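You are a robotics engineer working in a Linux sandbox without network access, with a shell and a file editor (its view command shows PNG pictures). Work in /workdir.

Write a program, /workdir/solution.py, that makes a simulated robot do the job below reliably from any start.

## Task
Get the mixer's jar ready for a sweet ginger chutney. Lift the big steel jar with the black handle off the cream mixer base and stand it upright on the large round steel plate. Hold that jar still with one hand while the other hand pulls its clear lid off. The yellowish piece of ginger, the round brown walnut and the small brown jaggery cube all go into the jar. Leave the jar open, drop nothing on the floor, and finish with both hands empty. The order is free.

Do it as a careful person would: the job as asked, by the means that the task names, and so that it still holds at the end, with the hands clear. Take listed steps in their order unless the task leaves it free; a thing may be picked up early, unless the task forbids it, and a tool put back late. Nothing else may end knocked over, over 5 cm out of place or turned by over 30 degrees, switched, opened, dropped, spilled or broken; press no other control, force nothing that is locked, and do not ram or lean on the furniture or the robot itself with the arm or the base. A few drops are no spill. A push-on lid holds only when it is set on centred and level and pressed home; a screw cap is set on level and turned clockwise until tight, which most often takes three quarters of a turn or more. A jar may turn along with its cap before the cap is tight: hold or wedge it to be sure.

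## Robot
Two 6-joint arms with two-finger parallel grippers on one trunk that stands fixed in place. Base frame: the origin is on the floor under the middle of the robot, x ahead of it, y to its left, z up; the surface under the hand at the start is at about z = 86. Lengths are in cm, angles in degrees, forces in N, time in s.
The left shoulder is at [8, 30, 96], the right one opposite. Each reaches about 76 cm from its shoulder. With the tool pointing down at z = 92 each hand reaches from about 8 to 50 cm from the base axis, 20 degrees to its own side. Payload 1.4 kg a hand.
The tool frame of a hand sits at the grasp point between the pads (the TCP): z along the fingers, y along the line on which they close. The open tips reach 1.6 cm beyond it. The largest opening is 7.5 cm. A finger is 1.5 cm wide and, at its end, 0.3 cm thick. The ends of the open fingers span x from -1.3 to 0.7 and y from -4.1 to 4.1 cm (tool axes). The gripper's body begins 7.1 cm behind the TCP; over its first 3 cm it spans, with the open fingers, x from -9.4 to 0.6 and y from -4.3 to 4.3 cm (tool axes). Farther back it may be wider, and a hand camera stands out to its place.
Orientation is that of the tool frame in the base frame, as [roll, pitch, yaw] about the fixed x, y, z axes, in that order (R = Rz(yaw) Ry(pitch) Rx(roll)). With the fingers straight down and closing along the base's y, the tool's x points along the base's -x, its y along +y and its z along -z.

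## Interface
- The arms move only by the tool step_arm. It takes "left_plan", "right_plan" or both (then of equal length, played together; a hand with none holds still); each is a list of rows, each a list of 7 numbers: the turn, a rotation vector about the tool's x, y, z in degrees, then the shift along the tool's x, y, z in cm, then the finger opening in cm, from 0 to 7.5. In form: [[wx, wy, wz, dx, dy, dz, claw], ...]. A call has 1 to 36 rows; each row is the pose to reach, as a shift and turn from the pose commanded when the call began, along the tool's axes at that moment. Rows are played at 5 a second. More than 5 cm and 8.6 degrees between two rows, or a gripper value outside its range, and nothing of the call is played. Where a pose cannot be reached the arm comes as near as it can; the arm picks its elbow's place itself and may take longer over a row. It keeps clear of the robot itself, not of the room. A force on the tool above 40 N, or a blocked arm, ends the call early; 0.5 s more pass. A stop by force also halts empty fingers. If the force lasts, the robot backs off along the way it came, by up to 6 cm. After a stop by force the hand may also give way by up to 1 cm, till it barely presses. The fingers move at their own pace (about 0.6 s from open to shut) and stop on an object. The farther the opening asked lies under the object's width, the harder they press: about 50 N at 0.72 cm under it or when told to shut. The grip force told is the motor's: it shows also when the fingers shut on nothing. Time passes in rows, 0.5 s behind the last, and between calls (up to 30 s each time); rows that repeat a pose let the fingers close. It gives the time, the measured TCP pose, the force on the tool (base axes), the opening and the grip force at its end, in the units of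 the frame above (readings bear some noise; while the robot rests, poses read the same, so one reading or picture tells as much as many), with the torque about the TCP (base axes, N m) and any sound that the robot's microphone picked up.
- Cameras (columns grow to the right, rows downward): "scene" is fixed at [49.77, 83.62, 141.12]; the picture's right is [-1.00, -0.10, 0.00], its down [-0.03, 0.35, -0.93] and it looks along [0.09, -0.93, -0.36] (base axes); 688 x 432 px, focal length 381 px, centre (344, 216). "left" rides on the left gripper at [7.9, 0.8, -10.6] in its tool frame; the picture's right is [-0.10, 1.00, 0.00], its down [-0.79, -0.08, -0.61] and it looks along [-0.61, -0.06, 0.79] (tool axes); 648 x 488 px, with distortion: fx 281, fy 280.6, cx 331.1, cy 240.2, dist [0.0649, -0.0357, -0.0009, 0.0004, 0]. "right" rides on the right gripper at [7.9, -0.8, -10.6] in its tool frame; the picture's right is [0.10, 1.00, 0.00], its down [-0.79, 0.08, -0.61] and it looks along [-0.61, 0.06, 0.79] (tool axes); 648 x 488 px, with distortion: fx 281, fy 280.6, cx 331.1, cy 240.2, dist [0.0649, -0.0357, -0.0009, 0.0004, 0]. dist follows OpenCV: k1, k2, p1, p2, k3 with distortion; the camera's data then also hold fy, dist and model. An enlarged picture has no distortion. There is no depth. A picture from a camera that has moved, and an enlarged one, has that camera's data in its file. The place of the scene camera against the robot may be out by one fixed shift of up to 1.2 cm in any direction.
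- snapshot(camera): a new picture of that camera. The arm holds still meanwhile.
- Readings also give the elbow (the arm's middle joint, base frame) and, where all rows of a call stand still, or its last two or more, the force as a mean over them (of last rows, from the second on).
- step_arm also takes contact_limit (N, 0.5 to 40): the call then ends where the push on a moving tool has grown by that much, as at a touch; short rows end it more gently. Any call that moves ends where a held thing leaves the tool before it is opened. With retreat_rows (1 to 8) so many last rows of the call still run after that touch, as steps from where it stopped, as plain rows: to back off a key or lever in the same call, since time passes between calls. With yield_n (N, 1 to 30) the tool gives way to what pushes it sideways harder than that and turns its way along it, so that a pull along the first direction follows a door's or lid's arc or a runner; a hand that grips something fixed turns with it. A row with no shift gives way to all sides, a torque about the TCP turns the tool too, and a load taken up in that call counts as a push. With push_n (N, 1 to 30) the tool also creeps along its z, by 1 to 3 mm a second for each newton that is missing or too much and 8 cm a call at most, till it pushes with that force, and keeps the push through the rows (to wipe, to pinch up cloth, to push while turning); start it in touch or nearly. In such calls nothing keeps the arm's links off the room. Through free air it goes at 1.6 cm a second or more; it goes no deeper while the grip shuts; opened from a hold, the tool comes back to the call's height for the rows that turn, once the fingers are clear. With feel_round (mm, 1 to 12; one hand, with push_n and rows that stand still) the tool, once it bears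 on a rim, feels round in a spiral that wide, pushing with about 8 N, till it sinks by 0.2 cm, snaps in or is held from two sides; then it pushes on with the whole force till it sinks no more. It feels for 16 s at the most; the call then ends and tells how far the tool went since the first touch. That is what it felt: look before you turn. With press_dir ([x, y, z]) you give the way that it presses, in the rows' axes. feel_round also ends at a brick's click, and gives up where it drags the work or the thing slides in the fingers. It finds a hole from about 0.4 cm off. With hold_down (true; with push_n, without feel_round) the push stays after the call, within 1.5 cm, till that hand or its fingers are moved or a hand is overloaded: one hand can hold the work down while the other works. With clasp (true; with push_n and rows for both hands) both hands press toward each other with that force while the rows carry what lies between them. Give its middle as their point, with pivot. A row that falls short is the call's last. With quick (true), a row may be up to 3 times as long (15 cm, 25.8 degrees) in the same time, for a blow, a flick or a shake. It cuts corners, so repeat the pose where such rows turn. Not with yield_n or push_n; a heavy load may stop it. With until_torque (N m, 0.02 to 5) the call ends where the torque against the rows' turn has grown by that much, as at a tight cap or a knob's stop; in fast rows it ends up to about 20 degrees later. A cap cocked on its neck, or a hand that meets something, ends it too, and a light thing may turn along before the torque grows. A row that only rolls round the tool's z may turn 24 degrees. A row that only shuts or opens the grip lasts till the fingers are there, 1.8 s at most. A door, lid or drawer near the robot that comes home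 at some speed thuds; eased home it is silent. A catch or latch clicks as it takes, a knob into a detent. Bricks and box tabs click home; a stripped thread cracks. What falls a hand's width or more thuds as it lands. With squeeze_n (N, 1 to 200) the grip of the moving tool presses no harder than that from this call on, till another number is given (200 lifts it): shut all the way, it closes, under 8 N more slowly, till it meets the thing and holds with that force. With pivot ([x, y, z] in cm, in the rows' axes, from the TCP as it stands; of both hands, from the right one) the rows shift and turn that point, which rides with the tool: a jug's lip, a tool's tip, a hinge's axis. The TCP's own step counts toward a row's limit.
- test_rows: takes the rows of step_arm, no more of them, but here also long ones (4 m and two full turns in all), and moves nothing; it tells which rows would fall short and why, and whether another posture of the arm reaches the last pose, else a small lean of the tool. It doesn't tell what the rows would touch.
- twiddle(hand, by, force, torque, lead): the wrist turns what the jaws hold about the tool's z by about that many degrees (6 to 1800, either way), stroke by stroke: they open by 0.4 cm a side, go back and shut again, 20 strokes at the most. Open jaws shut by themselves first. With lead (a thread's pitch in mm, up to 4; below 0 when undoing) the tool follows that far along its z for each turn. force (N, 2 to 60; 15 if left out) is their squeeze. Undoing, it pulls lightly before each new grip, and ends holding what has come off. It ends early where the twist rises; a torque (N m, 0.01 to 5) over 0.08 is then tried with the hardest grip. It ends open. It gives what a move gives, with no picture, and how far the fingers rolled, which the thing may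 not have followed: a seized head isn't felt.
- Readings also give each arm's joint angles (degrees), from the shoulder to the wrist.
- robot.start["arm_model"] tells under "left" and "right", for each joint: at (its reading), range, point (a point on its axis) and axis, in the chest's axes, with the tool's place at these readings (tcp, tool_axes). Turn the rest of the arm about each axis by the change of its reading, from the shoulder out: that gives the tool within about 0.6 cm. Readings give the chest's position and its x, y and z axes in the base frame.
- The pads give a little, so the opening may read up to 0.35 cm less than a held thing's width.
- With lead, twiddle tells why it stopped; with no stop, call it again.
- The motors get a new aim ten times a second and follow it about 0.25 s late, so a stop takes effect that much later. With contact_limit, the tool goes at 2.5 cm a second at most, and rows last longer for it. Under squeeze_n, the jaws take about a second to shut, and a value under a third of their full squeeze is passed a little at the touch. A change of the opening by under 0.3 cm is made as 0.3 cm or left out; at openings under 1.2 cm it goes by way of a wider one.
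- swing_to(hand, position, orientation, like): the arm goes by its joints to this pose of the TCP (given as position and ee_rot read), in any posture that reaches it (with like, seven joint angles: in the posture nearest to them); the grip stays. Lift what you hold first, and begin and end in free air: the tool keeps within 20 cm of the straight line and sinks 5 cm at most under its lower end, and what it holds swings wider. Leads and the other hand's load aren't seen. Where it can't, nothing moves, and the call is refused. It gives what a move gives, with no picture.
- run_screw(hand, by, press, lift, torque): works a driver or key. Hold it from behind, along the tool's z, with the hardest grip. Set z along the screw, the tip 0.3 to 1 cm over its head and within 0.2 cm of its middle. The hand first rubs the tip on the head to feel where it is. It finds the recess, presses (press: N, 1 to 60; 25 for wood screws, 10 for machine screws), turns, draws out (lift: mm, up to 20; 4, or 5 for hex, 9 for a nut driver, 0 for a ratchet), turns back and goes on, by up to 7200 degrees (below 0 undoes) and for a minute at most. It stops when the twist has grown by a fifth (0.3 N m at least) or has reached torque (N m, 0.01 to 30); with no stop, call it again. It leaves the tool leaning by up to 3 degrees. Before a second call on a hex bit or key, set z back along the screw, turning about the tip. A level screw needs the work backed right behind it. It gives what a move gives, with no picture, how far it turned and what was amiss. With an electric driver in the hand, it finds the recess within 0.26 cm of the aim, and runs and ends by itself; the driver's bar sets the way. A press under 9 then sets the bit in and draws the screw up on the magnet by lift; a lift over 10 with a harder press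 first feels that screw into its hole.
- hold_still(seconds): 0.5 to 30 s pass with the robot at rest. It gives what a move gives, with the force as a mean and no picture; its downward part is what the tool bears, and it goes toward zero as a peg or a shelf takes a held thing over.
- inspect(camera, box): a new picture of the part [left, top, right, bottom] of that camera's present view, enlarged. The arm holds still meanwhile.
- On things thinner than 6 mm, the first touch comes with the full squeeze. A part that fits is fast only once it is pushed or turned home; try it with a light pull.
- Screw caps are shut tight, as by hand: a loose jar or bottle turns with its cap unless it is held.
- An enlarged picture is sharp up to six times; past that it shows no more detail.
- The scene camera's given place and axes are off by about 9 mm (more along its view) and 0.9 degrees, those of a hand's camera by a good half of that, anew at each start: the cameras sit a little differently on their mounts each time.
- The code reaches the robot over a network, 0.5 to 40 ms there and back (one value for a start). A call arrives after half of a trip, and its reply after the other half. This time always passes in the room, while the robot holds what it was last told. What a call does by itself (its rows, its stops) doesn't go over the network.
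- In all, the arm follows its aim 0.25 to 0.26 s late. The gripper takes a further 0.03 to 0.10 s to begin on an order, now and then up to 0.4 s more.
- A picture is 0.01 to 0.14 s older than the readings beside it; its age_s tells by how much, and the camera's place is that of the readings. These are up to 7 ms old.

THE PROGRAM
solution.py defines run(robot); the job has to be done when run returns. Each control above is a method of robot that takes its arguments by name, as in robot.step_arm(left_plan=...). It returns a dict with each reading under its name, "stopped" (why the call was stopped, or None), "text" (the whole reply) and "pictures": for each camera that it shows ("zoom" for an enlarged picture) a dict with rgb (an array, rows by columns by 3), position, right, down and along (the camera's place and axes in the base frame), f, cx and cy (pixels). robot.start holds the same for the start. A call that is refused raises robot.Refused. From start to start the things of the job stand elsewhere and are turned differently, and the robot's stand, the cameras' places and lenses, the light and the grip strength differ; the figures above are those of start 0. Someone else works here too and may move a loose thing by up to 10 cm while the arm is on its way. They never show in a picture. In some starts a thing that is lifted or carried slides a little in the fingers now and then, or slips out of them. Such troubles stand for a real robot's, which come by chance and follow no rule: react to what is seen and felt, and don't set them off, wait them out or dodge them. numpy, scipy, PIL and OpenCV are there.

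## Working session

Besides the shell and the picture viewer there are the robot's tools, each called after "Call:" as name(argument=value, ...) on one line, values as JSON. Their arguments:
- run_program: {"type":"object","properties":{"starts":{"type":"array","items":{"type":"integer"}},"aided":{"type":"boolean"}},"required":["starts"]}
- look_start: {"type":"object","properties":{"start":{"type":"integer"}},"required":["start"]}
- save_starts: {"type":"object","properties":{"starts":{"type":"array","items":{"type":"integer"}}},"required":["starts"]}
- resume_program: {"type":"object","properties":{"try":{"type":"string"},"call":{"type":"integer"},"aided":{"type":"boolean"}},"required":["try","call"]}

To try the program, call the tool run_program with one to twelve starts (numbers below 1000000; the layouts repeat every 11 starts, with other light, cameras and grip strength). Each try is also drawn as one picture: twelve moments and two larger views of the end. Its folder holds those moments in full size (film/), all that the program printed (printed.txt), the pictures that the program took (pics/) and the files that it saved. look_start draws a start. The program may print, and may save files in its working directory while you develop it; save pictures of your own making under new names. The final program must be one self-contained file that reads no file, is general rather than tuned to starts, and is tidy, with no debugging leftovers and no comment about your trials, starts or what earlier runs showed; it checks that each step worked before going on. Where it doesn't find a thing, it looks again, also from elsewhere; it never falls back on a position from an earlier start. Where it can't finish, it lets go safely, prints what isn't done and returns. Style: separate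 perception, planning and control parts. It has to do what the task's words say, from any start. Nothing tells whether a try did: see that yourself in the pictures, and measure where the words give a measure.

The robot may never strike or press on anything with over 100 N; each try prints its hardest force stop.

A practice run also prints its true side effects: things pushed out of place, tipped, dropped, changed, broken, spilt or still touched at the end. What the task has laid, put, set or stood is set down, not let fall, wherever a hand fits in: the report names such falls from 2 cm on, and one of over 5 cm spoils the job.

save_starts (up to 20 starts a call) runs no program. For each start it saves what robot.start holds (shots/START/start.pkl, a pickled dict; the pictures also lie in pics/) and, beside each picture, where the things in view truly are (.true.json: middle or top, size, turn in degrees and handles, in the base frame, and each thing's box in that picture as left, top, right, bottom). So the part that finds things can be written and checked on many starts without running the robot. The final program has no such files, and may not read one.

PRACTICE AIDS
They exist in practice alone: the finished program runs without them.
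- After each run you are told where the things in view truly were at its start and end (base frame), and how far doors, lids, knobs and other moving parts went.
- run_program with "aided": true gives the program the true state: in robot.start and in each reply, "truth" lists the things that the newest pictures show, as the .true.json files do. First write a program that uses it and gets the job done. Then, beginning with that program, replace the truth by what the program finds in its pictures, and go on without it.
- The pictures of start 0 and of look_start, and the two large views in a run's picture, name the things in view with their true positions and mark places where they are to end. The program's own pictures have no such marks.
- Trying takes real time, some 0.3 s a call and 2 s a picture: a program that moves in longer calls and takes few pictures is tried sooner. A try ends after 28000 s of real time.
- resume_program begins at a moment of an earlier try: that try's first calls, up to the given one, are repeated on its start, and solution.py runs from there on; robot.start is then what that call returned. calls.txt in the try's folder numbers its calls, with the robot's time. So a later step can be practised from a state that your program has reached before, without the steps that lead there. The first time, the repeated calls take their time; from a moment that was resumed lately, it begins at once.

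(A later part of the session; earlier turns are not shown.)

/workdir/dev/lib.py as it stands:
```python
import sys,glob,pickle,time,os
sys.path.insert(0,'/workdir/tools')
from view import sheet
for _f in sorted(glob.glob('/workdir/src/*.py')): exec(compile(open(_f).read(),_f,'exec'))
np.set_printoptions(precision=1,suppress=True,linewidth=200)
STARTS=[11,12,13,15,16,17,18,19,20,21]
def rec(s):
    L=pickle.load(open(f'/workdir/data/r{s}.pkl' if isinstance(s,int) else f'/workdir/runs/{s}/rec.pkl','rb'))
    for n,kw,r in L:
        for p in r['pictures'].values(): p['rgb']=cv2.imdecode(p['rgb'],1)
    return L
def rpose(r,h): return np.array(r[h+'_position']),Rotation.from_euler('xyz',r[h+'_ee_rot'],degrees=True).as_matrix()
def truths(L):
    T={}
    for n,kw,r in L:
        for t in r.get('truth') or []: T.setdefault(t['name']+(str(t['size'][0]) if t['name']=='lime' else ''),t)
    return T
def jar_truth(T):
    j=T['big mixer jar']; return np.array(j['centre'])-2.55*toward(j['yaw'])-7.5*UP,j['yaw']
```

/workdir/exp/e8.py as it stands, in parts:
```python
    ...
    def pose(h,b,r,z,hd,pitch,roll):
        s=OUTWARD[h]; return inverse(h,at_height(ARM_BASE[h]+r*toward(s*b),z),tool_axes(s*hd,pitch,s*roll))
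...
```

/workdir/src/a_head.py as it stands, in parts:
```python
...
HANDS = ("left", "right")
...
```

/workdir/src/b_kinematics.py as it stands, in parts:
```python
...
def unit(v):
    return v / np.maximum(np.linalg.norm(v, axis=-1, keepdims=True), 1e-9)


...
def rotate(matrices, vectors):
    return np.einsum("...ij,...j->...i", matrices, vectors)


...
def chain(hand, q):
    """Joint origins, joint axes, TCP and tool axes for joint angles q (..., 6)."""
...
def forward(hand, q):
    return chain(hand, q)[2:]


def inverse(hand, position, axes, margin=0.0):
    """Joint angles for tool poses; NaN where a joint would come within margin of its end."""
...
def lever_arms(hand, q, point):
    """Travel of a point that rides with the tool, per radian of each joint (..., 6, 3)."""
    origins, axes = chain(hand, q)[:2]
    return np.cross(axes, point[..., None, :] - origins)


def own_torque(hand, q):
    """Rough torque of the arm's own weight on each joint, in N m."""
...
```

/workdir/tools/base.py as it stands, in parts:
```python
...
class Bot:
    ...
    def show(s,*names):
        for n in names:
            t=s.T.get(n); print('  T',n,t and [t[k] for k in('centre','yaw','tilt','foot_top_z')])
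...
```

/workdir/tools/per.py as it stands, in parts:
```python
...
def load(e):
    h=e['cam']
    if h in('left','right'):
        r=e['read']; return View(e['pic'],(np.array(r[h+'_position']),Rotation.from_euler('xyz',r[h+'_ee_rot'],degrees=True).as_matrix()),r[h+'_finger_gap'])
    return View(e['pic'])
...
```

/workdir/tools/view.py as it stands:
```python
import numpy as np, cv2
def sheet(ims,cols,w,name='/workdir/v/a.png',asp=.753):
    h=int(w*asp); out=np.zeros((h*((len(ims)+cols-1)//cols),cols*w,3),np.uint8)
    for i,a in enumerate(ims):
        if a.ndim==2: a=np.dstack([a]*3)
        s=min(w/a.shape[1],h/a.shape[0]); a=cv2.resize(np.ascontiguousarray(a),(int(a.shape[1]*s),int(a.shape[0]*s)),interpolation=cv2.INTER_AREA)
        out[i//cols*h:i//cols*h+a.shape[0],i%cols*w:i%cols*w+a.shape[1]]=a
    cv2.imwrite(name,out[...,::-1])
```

```bash
cd /workdir && cat > src/c_view.py <<'E'

# ======================================================================================
# Perception: pictures
# ======================================================================================


def finger_corners(gap, side):
    """Corners of one wedge-shaped finger, in the tool frame."""
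    corners = np.array([(0.7, 0, 1.6), (0.7, 0.3, 1.6), (-1.3, 0, 1.6), (0.6, 2.8, -5),
                        (0.6, 2.8, -7.5), (0.6, 0, -7.5), (-9.4, 0, -5.5), (-9.4, 0, -8)])
    return (corners + [0, gap / 2, 0]) * [1, side, 1]


class View:
    """An undistorted picture from a hand camera, with the camera's pose."""

    def __init__(self, picture, hand, joints, gap, load):
        self.hand, self.joints, self.gap, self.load = hand, joints, gap, load
        self.focal = np.array([picture["f"], picture.get("fy", picture["f"])])
        self.centre = np.array([picture["cx"], picture["cy"]])
        self.position = np.array(picture["position"], float)
        self.axes = Rotation.from_matrix(
            np.transpose([picture["right"], picture["down"], picture["along"]])).as_matrix()
        tcp, tool = forward(hand, joints)
        self.mount = ((self.position - tcp) @ tool, tool.T @ self.axes)

        self.rgb = np.ascontiguousarray(picture["rgb"])
        clear = np.full(self.rgb.shape[:2], 255, np.uint8)
        if picture.get("dist") is not None:
            lens = np.array([[self.focal[0], 0, self.centre[0]],
                             [0, self.focal[1], self.centre[1]], [0, 0, 1]])
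            self.rgb, clear = (cv2.undistort(image, lens, np.array(picture["dist"], float))
                               for image in (self.rgb, clear))
        body = np.array(list(itertools.product((0.6, -9.4), (-4.6, 4.6), (-5.4, -12))))
        for part in (finger_corners(gap, 1), finger_corners(gap, -1), body):
            corners = np.clip(self.project(tcp + part @ tool.T), -3e4, 3e4).astype(np.int32)
            cv2.fillConvexPoly(clear, cv2.convexHull(corners), 0)
        self.clear = cv2.erode(clear, np.ones((3, 3)), borderValue=0) > 250
        self._edges = {}

    def project(self, points):
        local = (points - self.position) @ self.axes
        return self.centre + self.focal * local[..., :2] / np.maximum(local[..., 2:], 1e-2)

    def local_rays(self, pixels):
        slope = (np.asarray(pixels, float) - self.centre) / self.focal
        return unit(np.concatenate([slope, np.ones_like(slope[..., :1])], -1))

    def rays(self, pixels):
        return self.local_rays(pixels) @ self.axes.T

    def on_plane(self, pixels, z):
        rays = self.rays(pixels)
        return self.position + rays * (z - self.position[2]) / np.minimum(rays[..., 2:], -1e-3)

    def index(self, pixels):
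        """Row and column for each pixel, kept inside the picture."""
        rows, columns = self.clear.shape
        return (np.clip(np.rint(pixels[..., 1]), 0, rows - 1).astype(int),
                np.clip(np.rint(pixels[..., 0]), 0, columns - 1).astype(int))

    def shows(self, points):
        return self.clear[self.index(self.project(points))]

    def features(self):
        """Rays (camera frame) and descriptors of distinctive spots."""
        grey = cv2.createCLAHE(2, (4, 4)).apply(cv2.cvtColor(self.rgb, cv2.COLOR_RGB2GRAY))
        mask = cv2.erode(self.clear.astype(np.uint8), np.ones((15, 15)))
        spots, looks = cv2.SIFT_create(1500, contrastThreshold=0.015).detectAndCompute(grey, mask)
        if len(spots) < 20:
            return None
        return (self.local_rays([spot.pt for spot in spots]),
                np.sqrt(looks / looks.sum(1, keepdims=True)))

E
cat > src/d_calib.py <<'E'

# ======================================================================================
# Perception: where the hands truly are
# ======================================================================================


def epipolar_error(baseline, rays_a, rays_b):
    """Angle (radians) by which two rays from the ends of a baseline miss each other."""
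    normal_a, normal_b = np.cross(unit(baseline), rays_a), np.cross(unit(baseline), rays_b)
    return (normal_a * rays_b).sum(-1) / np.sqrt((normal_a ** 2 + normal_b ** 2).sum(-1) + 1e-4)


def common_spots(view_a, features_a, view_b, features_b):
    """Rays, in each camera's frame, to the spots that both views show."""
    likeness = features_a[1] @ features_b[1].T
    first = np.arange(len(likeness))
    second = likeness.argmax(1)
    best = likeness[first, second]
    mutual = likeness.argmax(0)[second] == first
    likeness[first, second] = 0
    keep = mutual & (1 - best < 0.78 ** 2 * (1 - likeness.max(1)))
    a, b = features_a[0][first[keep]], features_b[0][second[keep]]
    error = epipolar_error(view_b.position - view_a.position, a @ view_a.axes.T, b @ view_b.axes.T)
    keep = (abs(error) < 0.09) & (np.linalg.norm(a - b, axis=1) > 0.01)
    if keep.sum() < 12:
        return None
    a, b = a[keep], b[keep]
    _, inliers = cv2.findEssentialMat(a[:, :2] / a[:, 2:], b[:, :2] / b[:, 2:], np.eye(3),
                                      cv2.RANSAC, 0.999, 0.004)
    if inliers is None or np.count_nonzero(inliers) < 12:
        return None
    keep = np.flatnonzero(inliers)
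    keep = keep[::len(keep) // 70 + 1]
    return a[keep], b[keep]


class Calibration:
    """Learns from overlapping pictures how far each arm lies off its motor readings.

    Per arm it estimates six joint offsets, the give of six joints under load and the
    camera's seat on its mount; per picture, the play that is left in the joints.
    """

    ARM_PRIOR = np.zeros(18)
    ARM_SPREAD = np.array([1, 1.2, 1.2, 3, 3, 3, 1e-3, 0.08, 0.1, 0.5, 0.5, 0.5,
                           0.25, 0.25, 0.25, 0.35, 0.35, 0.35])
    PLAY_SPREAD = np.array([0.15, 0.15, 0.15, 0.4, 0.4, 0.4])
    RAY_NOISE = 0.0025

    def __init__(self):
        self.arms = np.tile(self.ARM_PRIOR, (2, 1))
        self.play = np.zeros((0, 6))
        self.views, self.features, self.matches = [], [], []

    def joint_error(self, hand, joints, load=0.0):
        """True joint angles less their readings; load is the outer torque in N m."""
        arm = self.arms[HANDS.index(hand)]
        return arm[:6] + arm[6:12] * (own_torque(hand, joints) + load)

    def place(self, view, play=0.0):
        """Give the view the pose that its camera truly had."""
        arm = self.arms[HANDS.index(view.hand)]
        error = self.joint_error(view.hand, view.joints, view.load)
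        tcp, tool = forward(view.hand, view.joints + error + play)
        view.position = tcp + tool @ (view.mount[0] + arm[12:15])
        view.axes = tool @ Rotation.from_rotvec(arm[15:], degrees=True).as_matrix() @ view.mount[1]

    def add(self, view):
        self.place(view)
        features = view.features()
        if features is None:
            return
        for i, (other, other_features) in enumerate(zip(self.views, self.features)):
            if (np.linalg.norm(view.position - other.position) > 3
                    and view.axes[:, 2] @ other.axes[:, 2] > 0.2):
                rays = common_spots(other, other_features, view, features)
                if rays is not None:
                    count = len(rays[0])
                    self.matches.append((np.full(count, i), np.full(count, len(self.views)), *rays))
        self.views.append(view)
        self.features.append(features)
        self.play = np.vstack([self.play, np.zeros(6)])

    def _pose_slopes(self):
        """Shift (cm) and turn (radians) of every camera per unit of every parameter."""
        count = len(self.views)
        slopes = np.zeros((count, 6, 36 + 6 * count))
        for i, view in enumerate(self.views):
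            _, axes, _, tool = chain(view.hand, view.joints)
            joints = np.radians(np.hstack([lever_arms(view.hand, view.joints, view.position), axes]).T)
            first = 18 * HANDS.index(view.hand)
            slopes[i, :, first:first + 6] = slopes[i, :, 36 + 6 * i:42 + 6 * i] = joints
            slopes[i, :, first + 6:first + 12] = joints * (own_torque(view.hand, view.joints) + view.load)
            slopes[i, :3, first + 12:first + 15] = tool
            slopes[i, 3:, first + 15:first + 18] = np.radians(tool)
        return slopes.reshape(6 * count, -1)

    def _match_errors(self):
        """Epipolar errors, and their slopes with respect to the camera poses."""
        a, b, rays_a, rays_b = (np.concatenate(part) for part in zip(*self.matches))
        positions = np.array([view.position for view in self.views])
        axes = np.array([view.axes for view in self.views])
        base, rays_a, rays_b = positions[b] - positions[a], rotate(axes[a], rays_a), rotate(axes[b], rays_b)
        error = epipolar_error(base, rays_a, rays_b)
        rows, slopes = np.arange(len(a)), np.zeros((len(a), len(self.views), 6))
        for k, nudge in enumerate(np.eye(3) * 1e-5):
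            slopes[rows, b, k] = epipolar_error(base + nudge, rays_a, rays_b) - error
            slopes[rows, a, k] = -slopes[rows, b, k]
            slopes[rows, a, 3 + k] = epipolar_error(base, rays_a + np.cross(nudge, rays_a), rays_b) - error
            slopes[rows, b, 3 + k] = epipolar_error(base, rays_a, rays_b + np.cross(nudge, rays_b)) - error
        return error / self.RAY_NOISE, slopes.reshape(len(a), -1) / 1e-5 / self.RAY_NOISE

    def solve(self, tolerances=(16, 8, 4, 2, 1.5, 1, 1, 1)):
        """Gauss-Newton steps that forgive wrong matches less and less."""
        if not self.matches:
            return
        count = len(self.views)
        trust = np.r_[self.ARM_SPREAD, self.ARM_SPREAD, np.tile(self.PLAY_SPREAD, count)] ** -2
        for tolerance in tolerances:
            error, slopes = self._match_errors()
            weighted = slopes.T / (1 + (error / tolerance) ** 2)
            poses = self._pose_slopes()
            drift = np.r_[(self.arms - self.ARM_PRIOR).ravel(), self.play.ravel()]
            step = np.linalg.solve(poses.T @ (weighted @ slopes) @ poses + np.diag(trust),
                                   poses.T @ (weighted @ error) + trust * drift)
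            self.arms -= step[:36].reshape(2, 18)
            self.play -= step[36:].reshape(count, 6)
            for view, play in zip(self.views, self.play):
                self.place(view, play)

E
cat >> dev/lib.py <<'E'
def views(L):
    out=[]; last=L[0][2]
    for i,(n,kw,r) in enumerate(L):
        if 'left_position' in r: last=r
        if n in('snapshot','inspect') and kw['camera'] in HANDS:
            h=kw['camera']; v=View(list(r['pictures'].values())[0],h,inverse(h,*rpose(last,h),-20),last[h+'_finger_gap'],0.); v.truth=r.get('truth'); v.call=i; out.append(v)
    return out
def anchors(v,T):
    out=[]; im=cv2.GaussianBlur(v.rgb.astype(np.float32),(0,0),.7); R,G,B=im[...,0],im[...,1],im[...,2]
    for names,w in ((['walnut','jaggery cube'],np.minimum(R-1.3*B,4*(R-G))),([n for n in T if n in('lime3.5','lime4.0')],np.minimum(G-1.3*B,4*(G-.85*R)))):
        n,lab,st,ce=cv2.connectedComponentsWithStats((w>18).astype(np.uint8))
        for nm in names:
            X=np.array(T[nm]['centre']); p=v.project(X); d=np.linalg.norm(X-v.position); a=(281*T[nm]['size'][0]/d)**2*.85/max(.01,(X-v.position)@v.axes[:,2]/d)**3
            ok=[i for i in range(1,n) if .6*a<st[i,4]<1.7*a and np.linalg.norm(ce[i]-p)<281*2.5/d and v.clear[lab==i].all() and .7<st[i,2]/st[i,3]<1.45]
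            if len(ok)==1: out.append((nm,X,v.local_rays(ce[ok[0]])))
    return out
E
cat > dev/t2.py <<'E'
from lib import *
np.set_printoptions(precision=2)
out={}
for s in STARTS:
    L=rec(s); T=truths(L); V=views(L); C=Calibration(); t=time.time()
    for v in V: C.add(v)
    t1=time.time(); C.solve(); e,_=C._match_errors()
    print(s,len(C.matches),len(e),sum(len(m[0]) for m in C.matches if V[m[0][0]].hand!=V[m[1][0]].hand),'med %.2f'%np.median(abs(e)),'t %.1f %.1f'%(t1-t,time.time()-t1),'play',C.play.std(0)); print(C.arms)
    for v in V: v.A=anchors(v,T); v.rgb=v.clear=None
    out[s]=([v.__dict__ for v in V],C.matches)
pickle.dump(out,open('../data/cal.pkl','wb'))
E
cd dev && python t2.py
```

```text
11 63 1459 192 med 0.31 t 3.3 0.1 play [0.03 0.07 0.06 0.17 0.15 0.1 ]
[[ 1.67  0.    0.6   2.04  0.24  3.    0.    0.06 -0.01  0.15 -0.02  0.01 -0.21  0.27 -0.11 -0.46 -0.3  -0.12]
 [ 0.47  0.74 -0.41 -0.15  2.71 -0.01  0.    0.02  0.02  0.13  0.01 -0.02  0.37  0.05 -0.3  -0.1  -0.18 -0.03]]
12 66 1529 217 med 0.32 t 3.3 0.1 play [0.06 0.06 0.05 0.22 0.17 0.12]
[[ 0.06 -0.62  0.51 -0.55 -2.94 -2.19  0.    0.01  0.07  0.15  0.03 -0.02  0.82 -0.04 -0.48 -0.21 -0.56 -0.01]
 [-0.93  0.75  0.14  2.13 -1.27 -0.17  0.    0.06  0.    0.05  0.07  0.01  0.29  0.14 -0.09 -0.12  0.12 -0.08]]
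13 60 1341 145 med 0.34 t 3.2 0.1 play [0.05 0.05 0.04 0.14 0.11 0.09]
[[-1.16  0.41 -0.25  1.44  3.47  1.69  0.    0.01  0.03  0.19  0.04  0.01 -0.12 -0.24 -0.24  0.04 -0.15  0.12]
 [-0.87  0.    1.04  0.6   2.53  0.09  0.    0.03  0.06  0.15  0.08  0.    0.23 -0.01  0.13  0.24  0.18 -0.01]]
15 67 1668 223 med 0.31 t 3.4 0.1 play [0.06 0.04 0.03 0.14 0.18 0.09]
[[-0.04 -0.6   0.9   2.24  0.05  0.04  0.    0.04  0.04  0.2   0.07 -0.01  0.41  0.48 -0.42  0.13 -0.04 -0.18]
 [ 0.65  0.58 -0.14  0.15 -0.97  2.47  0.    0.01  0.03  0.07  0.07  0.01  0.02  0.27 -0.06  0.2   0.03 -0.08]]
16 66 1716 121 med 0.34 t 3.4 0.1 play [0.05 0.06 0.03 0.12 0.18 0.13]
[[-1.86 -1.09  0.5  -5.14 -0.66 -0.51  0.    0.06  0.01  0.06  0.1   0.01 -0.18  0.24 -0.01 -0.06  0.55 -0.1 ]
 [-2.2  -0.35  0.69  1.41 -1.04 -2.64  0.    0.02  0.07  0.06  0.02  0.01 -0.04  0.18 -0.06  0.09 -0.14 -0.13]]
17 63 1441 244 med 0.35 t 2.9 0.1 play [0.04 0.06 0.03 0.11 0.15 0.16]
[[ 0.48  0.76 -0.02  2.68  1.3   0.76  0.    0.   -0.01  0.1   0.01  0.02 -0.27  0.35  0.32  0.   -0.08 -0.15]
 [ 0.6  -0.02  0.32  2.12  1.09  0.82  0.    0.06  0.05  0.26  0.09  0.04  0.34  0.28 -0.24  0.08 -0.01 -0.12]]
18 68 1649 182 med 0.36 t 3.5 0.1 play [0.04 0.05 0.04 0.09 0.15 0.15]
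[[-1.04  0.2   0.38 -0.19  1.86  4.3   0.    0.04 -0.02  0.08 -0.03  0.02 -0.48  0.12  0.21 -0.09 -0.29 -0.01]
 [-0.26  0.33  0.49  0.37 -0.68 -0.31  0.    0.02  0.04  0.1   0.11 -0.01 -0.03 -0.49  0.22 -0.01  0.17  0.21]]
19 63 1573 169 med 0.32 t 3.3 0.1 play [0.04 0.04 0.02 0.11 0.1  0.12]
[[-0.28 -0.09  0.78  0.46 -0.4  -1.79  0.    0.01  0.07 -0.07 -0.02  0.   -0.27  0.39 -0.21  0.01 -0.08 -0.2 ]
 [-1.08  1.41 -0.12  2.39  2.11  0.64  0.    0.03 -0.02  0.06 -0.02  0.02  0.16 -0.15  0.21  0.1  -0.05  0.07]]
20 58 1420 144 med 0.35 t 3.1 0.1 play [0.04 0.06 0.05 0.13 0.13 0.14]
[[ 0.33  0.59  0.55  2.36 -0.05  2.27  0.    0.01 -0.03  0.07 -0.04  0.02 -0.44  0.09  0.4   0.04  0.04 -0.05]
 [ 1.38 -0.22  0.01  0.53 -2.05  2.28  0.    0.02  0.03  0.02  0.07  0.02 -0.14 -0.32 -0.14  0.01  0.34  0.18]]
21 75 1838 223 med 0.35 t 2.9 0.1 play [0.07 0.05 0.04 0.1  0.12 0.19]
[[-1.29  0.6  -1.12 -2.76 -3.87  7.57  0.    0.03 -0.02  0.1   0.04  0.01  0.54  0.12 -0.24  0.09  0.12  0.07]
 [-1.59  0.88 -0.43  0.52 -2.03 -0.98  0.    0.04 -0.03  0.28 -0.06  0.04  0.08  0.33  0.38  0.12 -0.34 -0.13]]
```

```bash
cd /workdir && cat > dev/t3.py <<'E'
from lib import *
np.set_printoptions(precision=2)
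D=pickle.load(open('../data/cal.pkl','rb'))
class Ref(Calibration):
    def _match_errors(s):
        e,J=super()._match_errors(); E=[];JJ=[]
        for i,v in enumerate(s.views):
            for nm,X,r in v.A:
                f=lambda x:(unit(X-v.position-x[:3])-(v.axes@r+np.cross(x[3:],v.axes@r)))/(.003+.12/np.linalg.norm(X-v.position))
                j=np.zeros((3,len(s.views),6)); j[:,i]=np.array([f(d*1e-5)-f(d*0) for d in np.eye(6)]).T/1e-5; E.append(f(np.zeros(6))); JJ.append(j.reshape(3,-1))
        return np.concatenate([e]+E),np.concatenate([J]+JJ)
def make(cls,s,n=99):
    C=cls()
    for d in D[s][0][:n]: v=View.__new__(View); v.__dict__.update(d); C.place(v); C.views.append(v)
    C.matches=[m for m in D[s][1] if m[1][0]<n]; C.play=np.zeros((len(C.views),6)); C.solve(); return C
if __name__=='__main__':
  A=[];EE=[]
  for s in STARTS:
    C,R=make(Calibration,s),make(Ref,s); A+=list(R.arms); o=f'{s}'
    for i in (0,17,19,8,21):
        a,b=C.views[i],R.views[i]; e=np.r_[a.position-b.position,Rotation.from_matrix(a.axes@b.axes.T).as_rotvec(degrees=True)]; EE.append(e)
        if i in(0,19,21): o+=f' | {e}'
    print(o,sum(len(v.A) for v in R.views))
  print(np.mean(A,0),np.std(A,0),sep='\n'); print(np.sqrt((np.array(EE).reshape(10,5,6)**2).mean(0)),np.array(EE).reshape(10,5,6).mean(0))
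E
cd dev && python t3.py
```

```text
11 | [-0.4   0.42 -0.41  0.21  0.54  1.45] | [-0.07  1.48 -0.72  0.25  0.8   1.33] | [ 0.12  1.26 -0.79  0.29  0.54  1.5 ] 14
12 | [ 0.19 -0.38 -0.31 -0.19  0.26 -1.13] | [ 0.18 -0.81 -0.4  -0.25  0.29 -1.21] | [-0.05 -0.87 -0.42 -0.3   0.24 -1.19] 25
13 | [-0.28  0.26 -0.32 -0.01  0.34  0.38] | [-0.49  0.41 -0.39 -0.06  0.43  0.35] | [-0.26  0.38 -0.35 -0.05  0.42  0.42] 32
15 | [-0.31 -0.23 -0.32 -0.06  0.39  0.05] | [-0.45 -0.18 -0.31  0.17  0.67  0.1 ] | [-0.22  0.09 -0.47 -0.06  0.45  0.02] 28
16 | [-0.02 -0.18  0.42 -0.05 -0.26 -0.31] | [-0.12 -0.39  0.61 -0.07 -0.31 -0.28] | [-0.07 -0.35  0.4  -0.05 -0.4  -0.37] 10
17 | [-0.97  1.21  0.22  0.15  0.05  1.29] | [-1.77 -0.44  0.55 -0.06  0.16  1.28] | [-0.45  0.9   0.07  0.11  0.03  1.2 ] 5
18 | [-0.17  0.09 -0.47  0.15  0.23 -0.05] | [-0.35  0.09 -0.51  0.15  0.21 -0.1 ] | [-0.08 -0.11 -0.58  0.08  0.4  -0.06] 39
19 | [-0.4  -0.33 -0.53 -0.14  0.34 -0.23] | [-0.85 -0.35 -0.36 -0.12  0.45 -0.25] | [-0.39  0.36 -0.69 -0.07  0.39 -0.04] 42
20 | [-0.75 -0.05 -0.38 -0.13  0.48  0.76] | [-0.74  0.39 -0.56 -0.14  0.85  0.86] | [-0.43  0.77 -0.46 -0.11  0.54  0.86] 26
21 | [-0.3   0.18  0.23  0.1  -0.18  0.43] | [-0.2   0.37  0.39  0.1  -0.04  0.46] | [-0.05  0.32  0.22  0.12 -0.19  0.39] 9
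[-0.66  0.48 -0.31  0.85 -0.01  0.8   0.    0.02  0.    0.11 -0.01  0.01 -0.05  0.08 -0.03  0.01 -0.07 -0.03]
[0.88 0.79 0.72 2.02 1.89 2.26 0.   0.03 0.04 0.06 0.06 0.01 0.43 0.31 0.29 0.15 0.27 0.14]
[[0.46 0.46 0.37 0.13 0.34 0.78]
 [0.65 0.49 0.41 0.18 0.49 0.82]
 [0.71 0.62 0.5  0.15 0.49 0.78]
 [0.36 0.2  0.34 0.13 0.37 0.82]
 [0.26 0.65 0.49 0.15 0.39 0.8 ]] [[-0.34  0.1  -0.19  0.    0.22  0.26]
 [-0.52  0.01 -0.14  0.02  0.37  0.24]
 [-0.49  0.06 -0.17 -0.    0.35  0.25]
 [ 0.02  0.11 -0.21  0.02  0.24  0.29]
 [-0.19  0.28 -0.31 -0.    0.24  0.27]]
```

```bash
cd /workdir && cat > dev/t4.py <<'E'
from lib import *
import t3
ims=[]
for s in (11,12):
    V=views(rec(s)); C=t3.make(t3.Ref,s)
    for k,h in enumerate(HANDS):
        W=[v for v in V if v.hand==h][:8]; m=np.mean([v.rgb for v in W],0); m=(255*(m/255)**.7).astype(np.uint8)
        m=cv2.resize(m[180:420,90:570],None,fx=2,fy=2,interpolation=cv2.INTER_CUBIC); v=W[0]
        for col,off in(((255,0,0),0),((0,255,0),C.arms[k,12:15])):
          v.position,v.axes=v.mount[0]+off,v.mount[1]
          for side in(1,-1):
            for p in v.project(finger_corners(7.5,side)): cv2.circle(m,(int((p[0]-90)*2),int((p[1]-180)*2)),2,col,-1)
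        ims.append(m)
sheet(ims,2,900,asp=.5)
E
cd dev && python t4.py
```

```text
Traceback (most recent call last):
  File "/workdir/dev/t4.py", line 2, in <module>
    import t3
  File "/workdir/tools/t3.py", line 4, in <module>
    L=pickle.load(open(f'data/s{s}.pkl','rb'))
                  ~~~~^^^^^^^^^^^^^^^^^^^^^^^
FileNotFoundError: [Errno 2] No such file or directory: 'data/s22.pkl'
```

View /workdir/v/a.png

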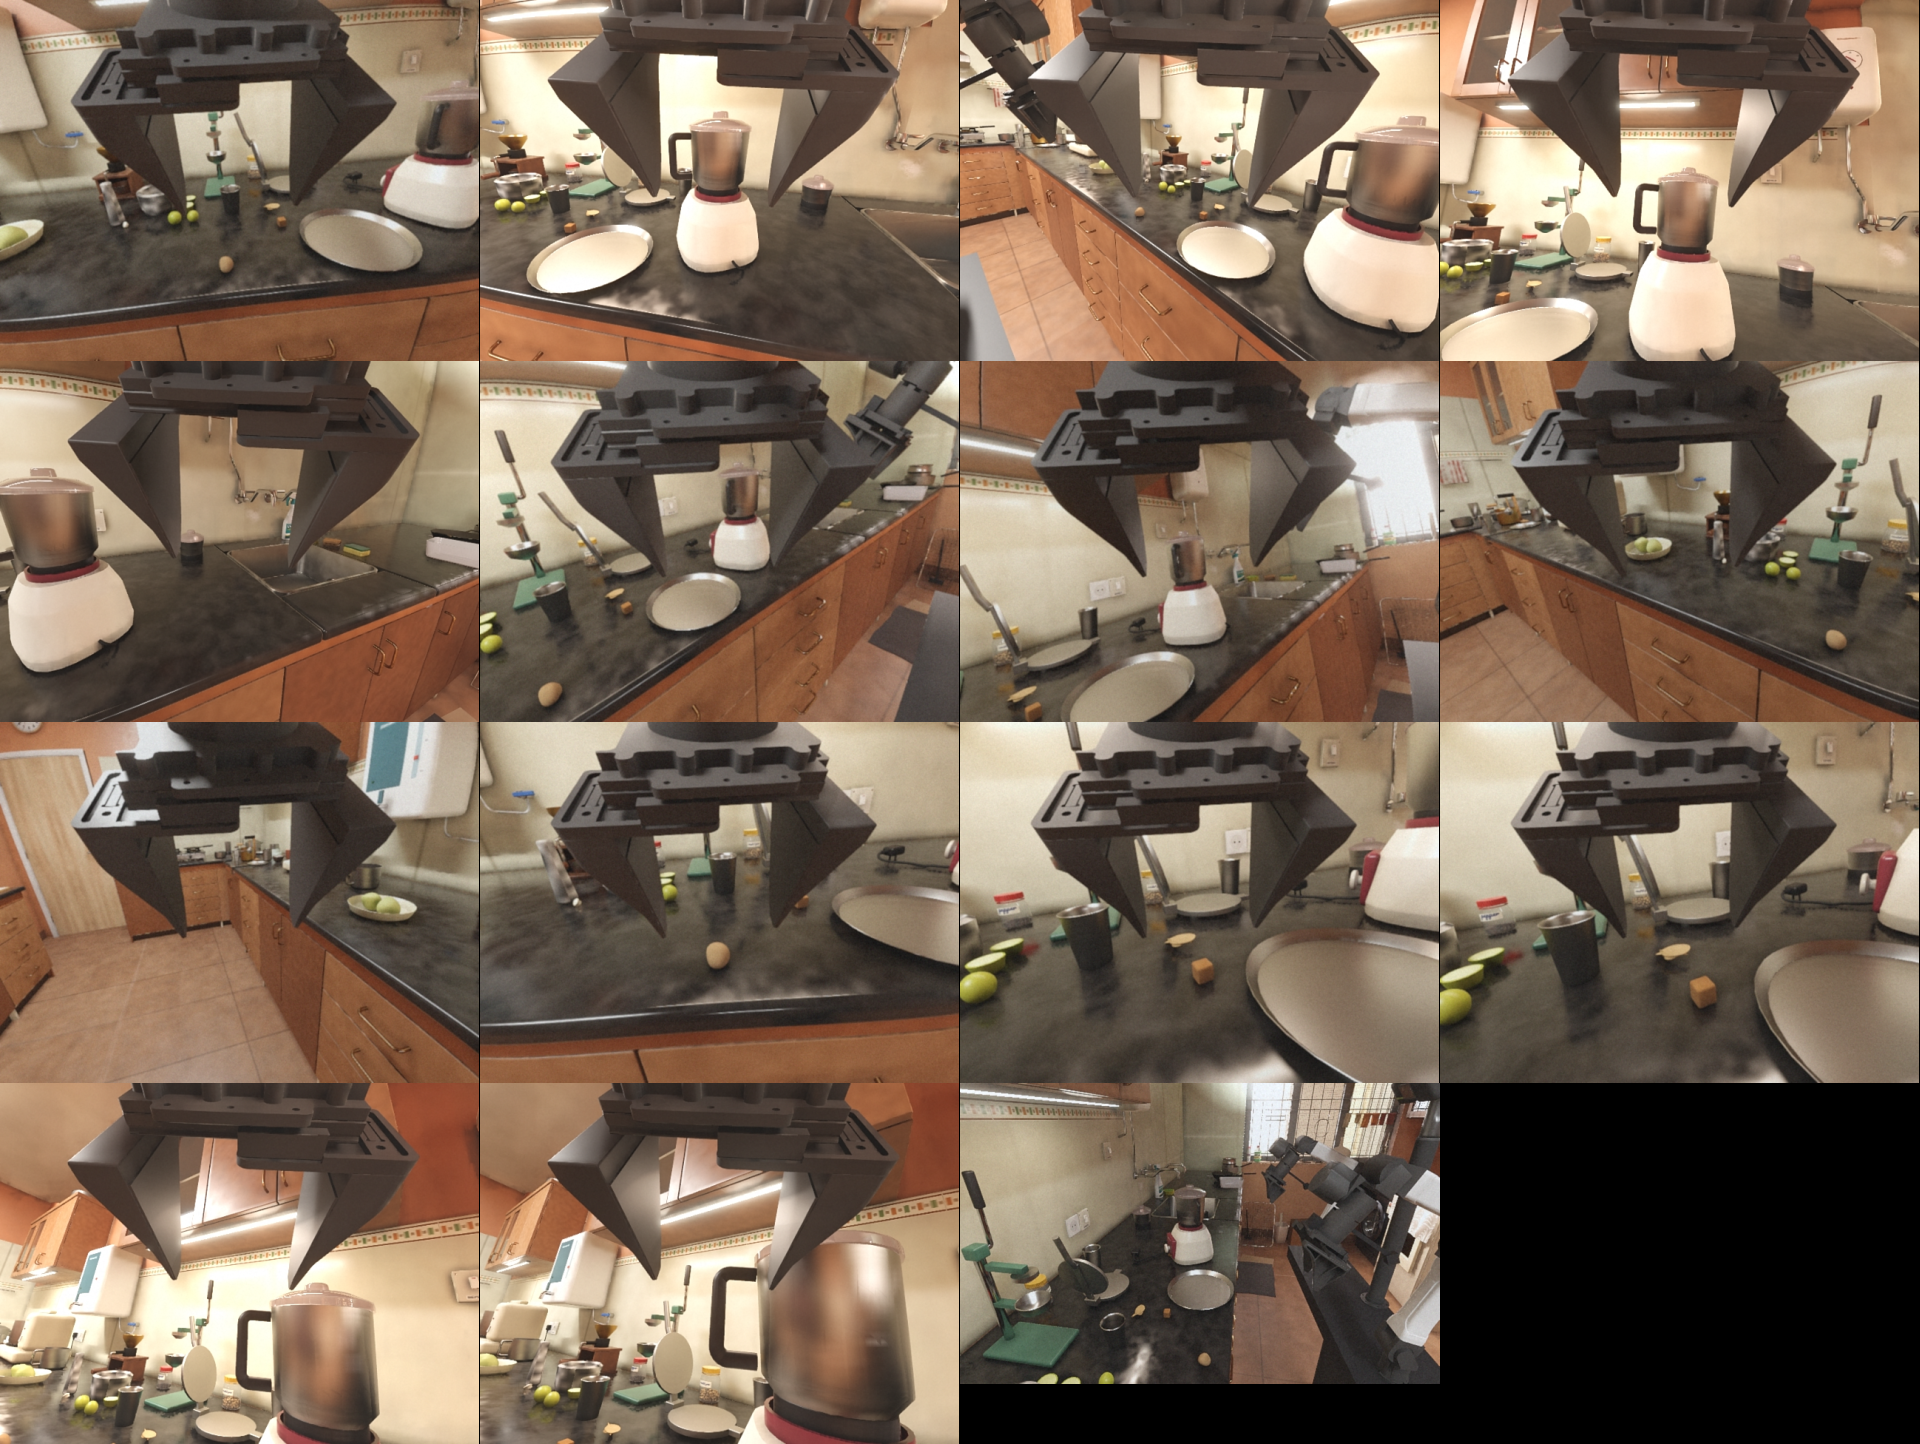

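```bash
cd /workdir && sed -i "s#sys.path.insert(0,'/workdir/tools')#sys.path.append('/workdir/tools'); os.path.exists('/workdir/v/a.png') and os.remove('/workdir/v/a.png')#" dev/lib.py && cd dev && python t4.py
```

```text
(no output)
```

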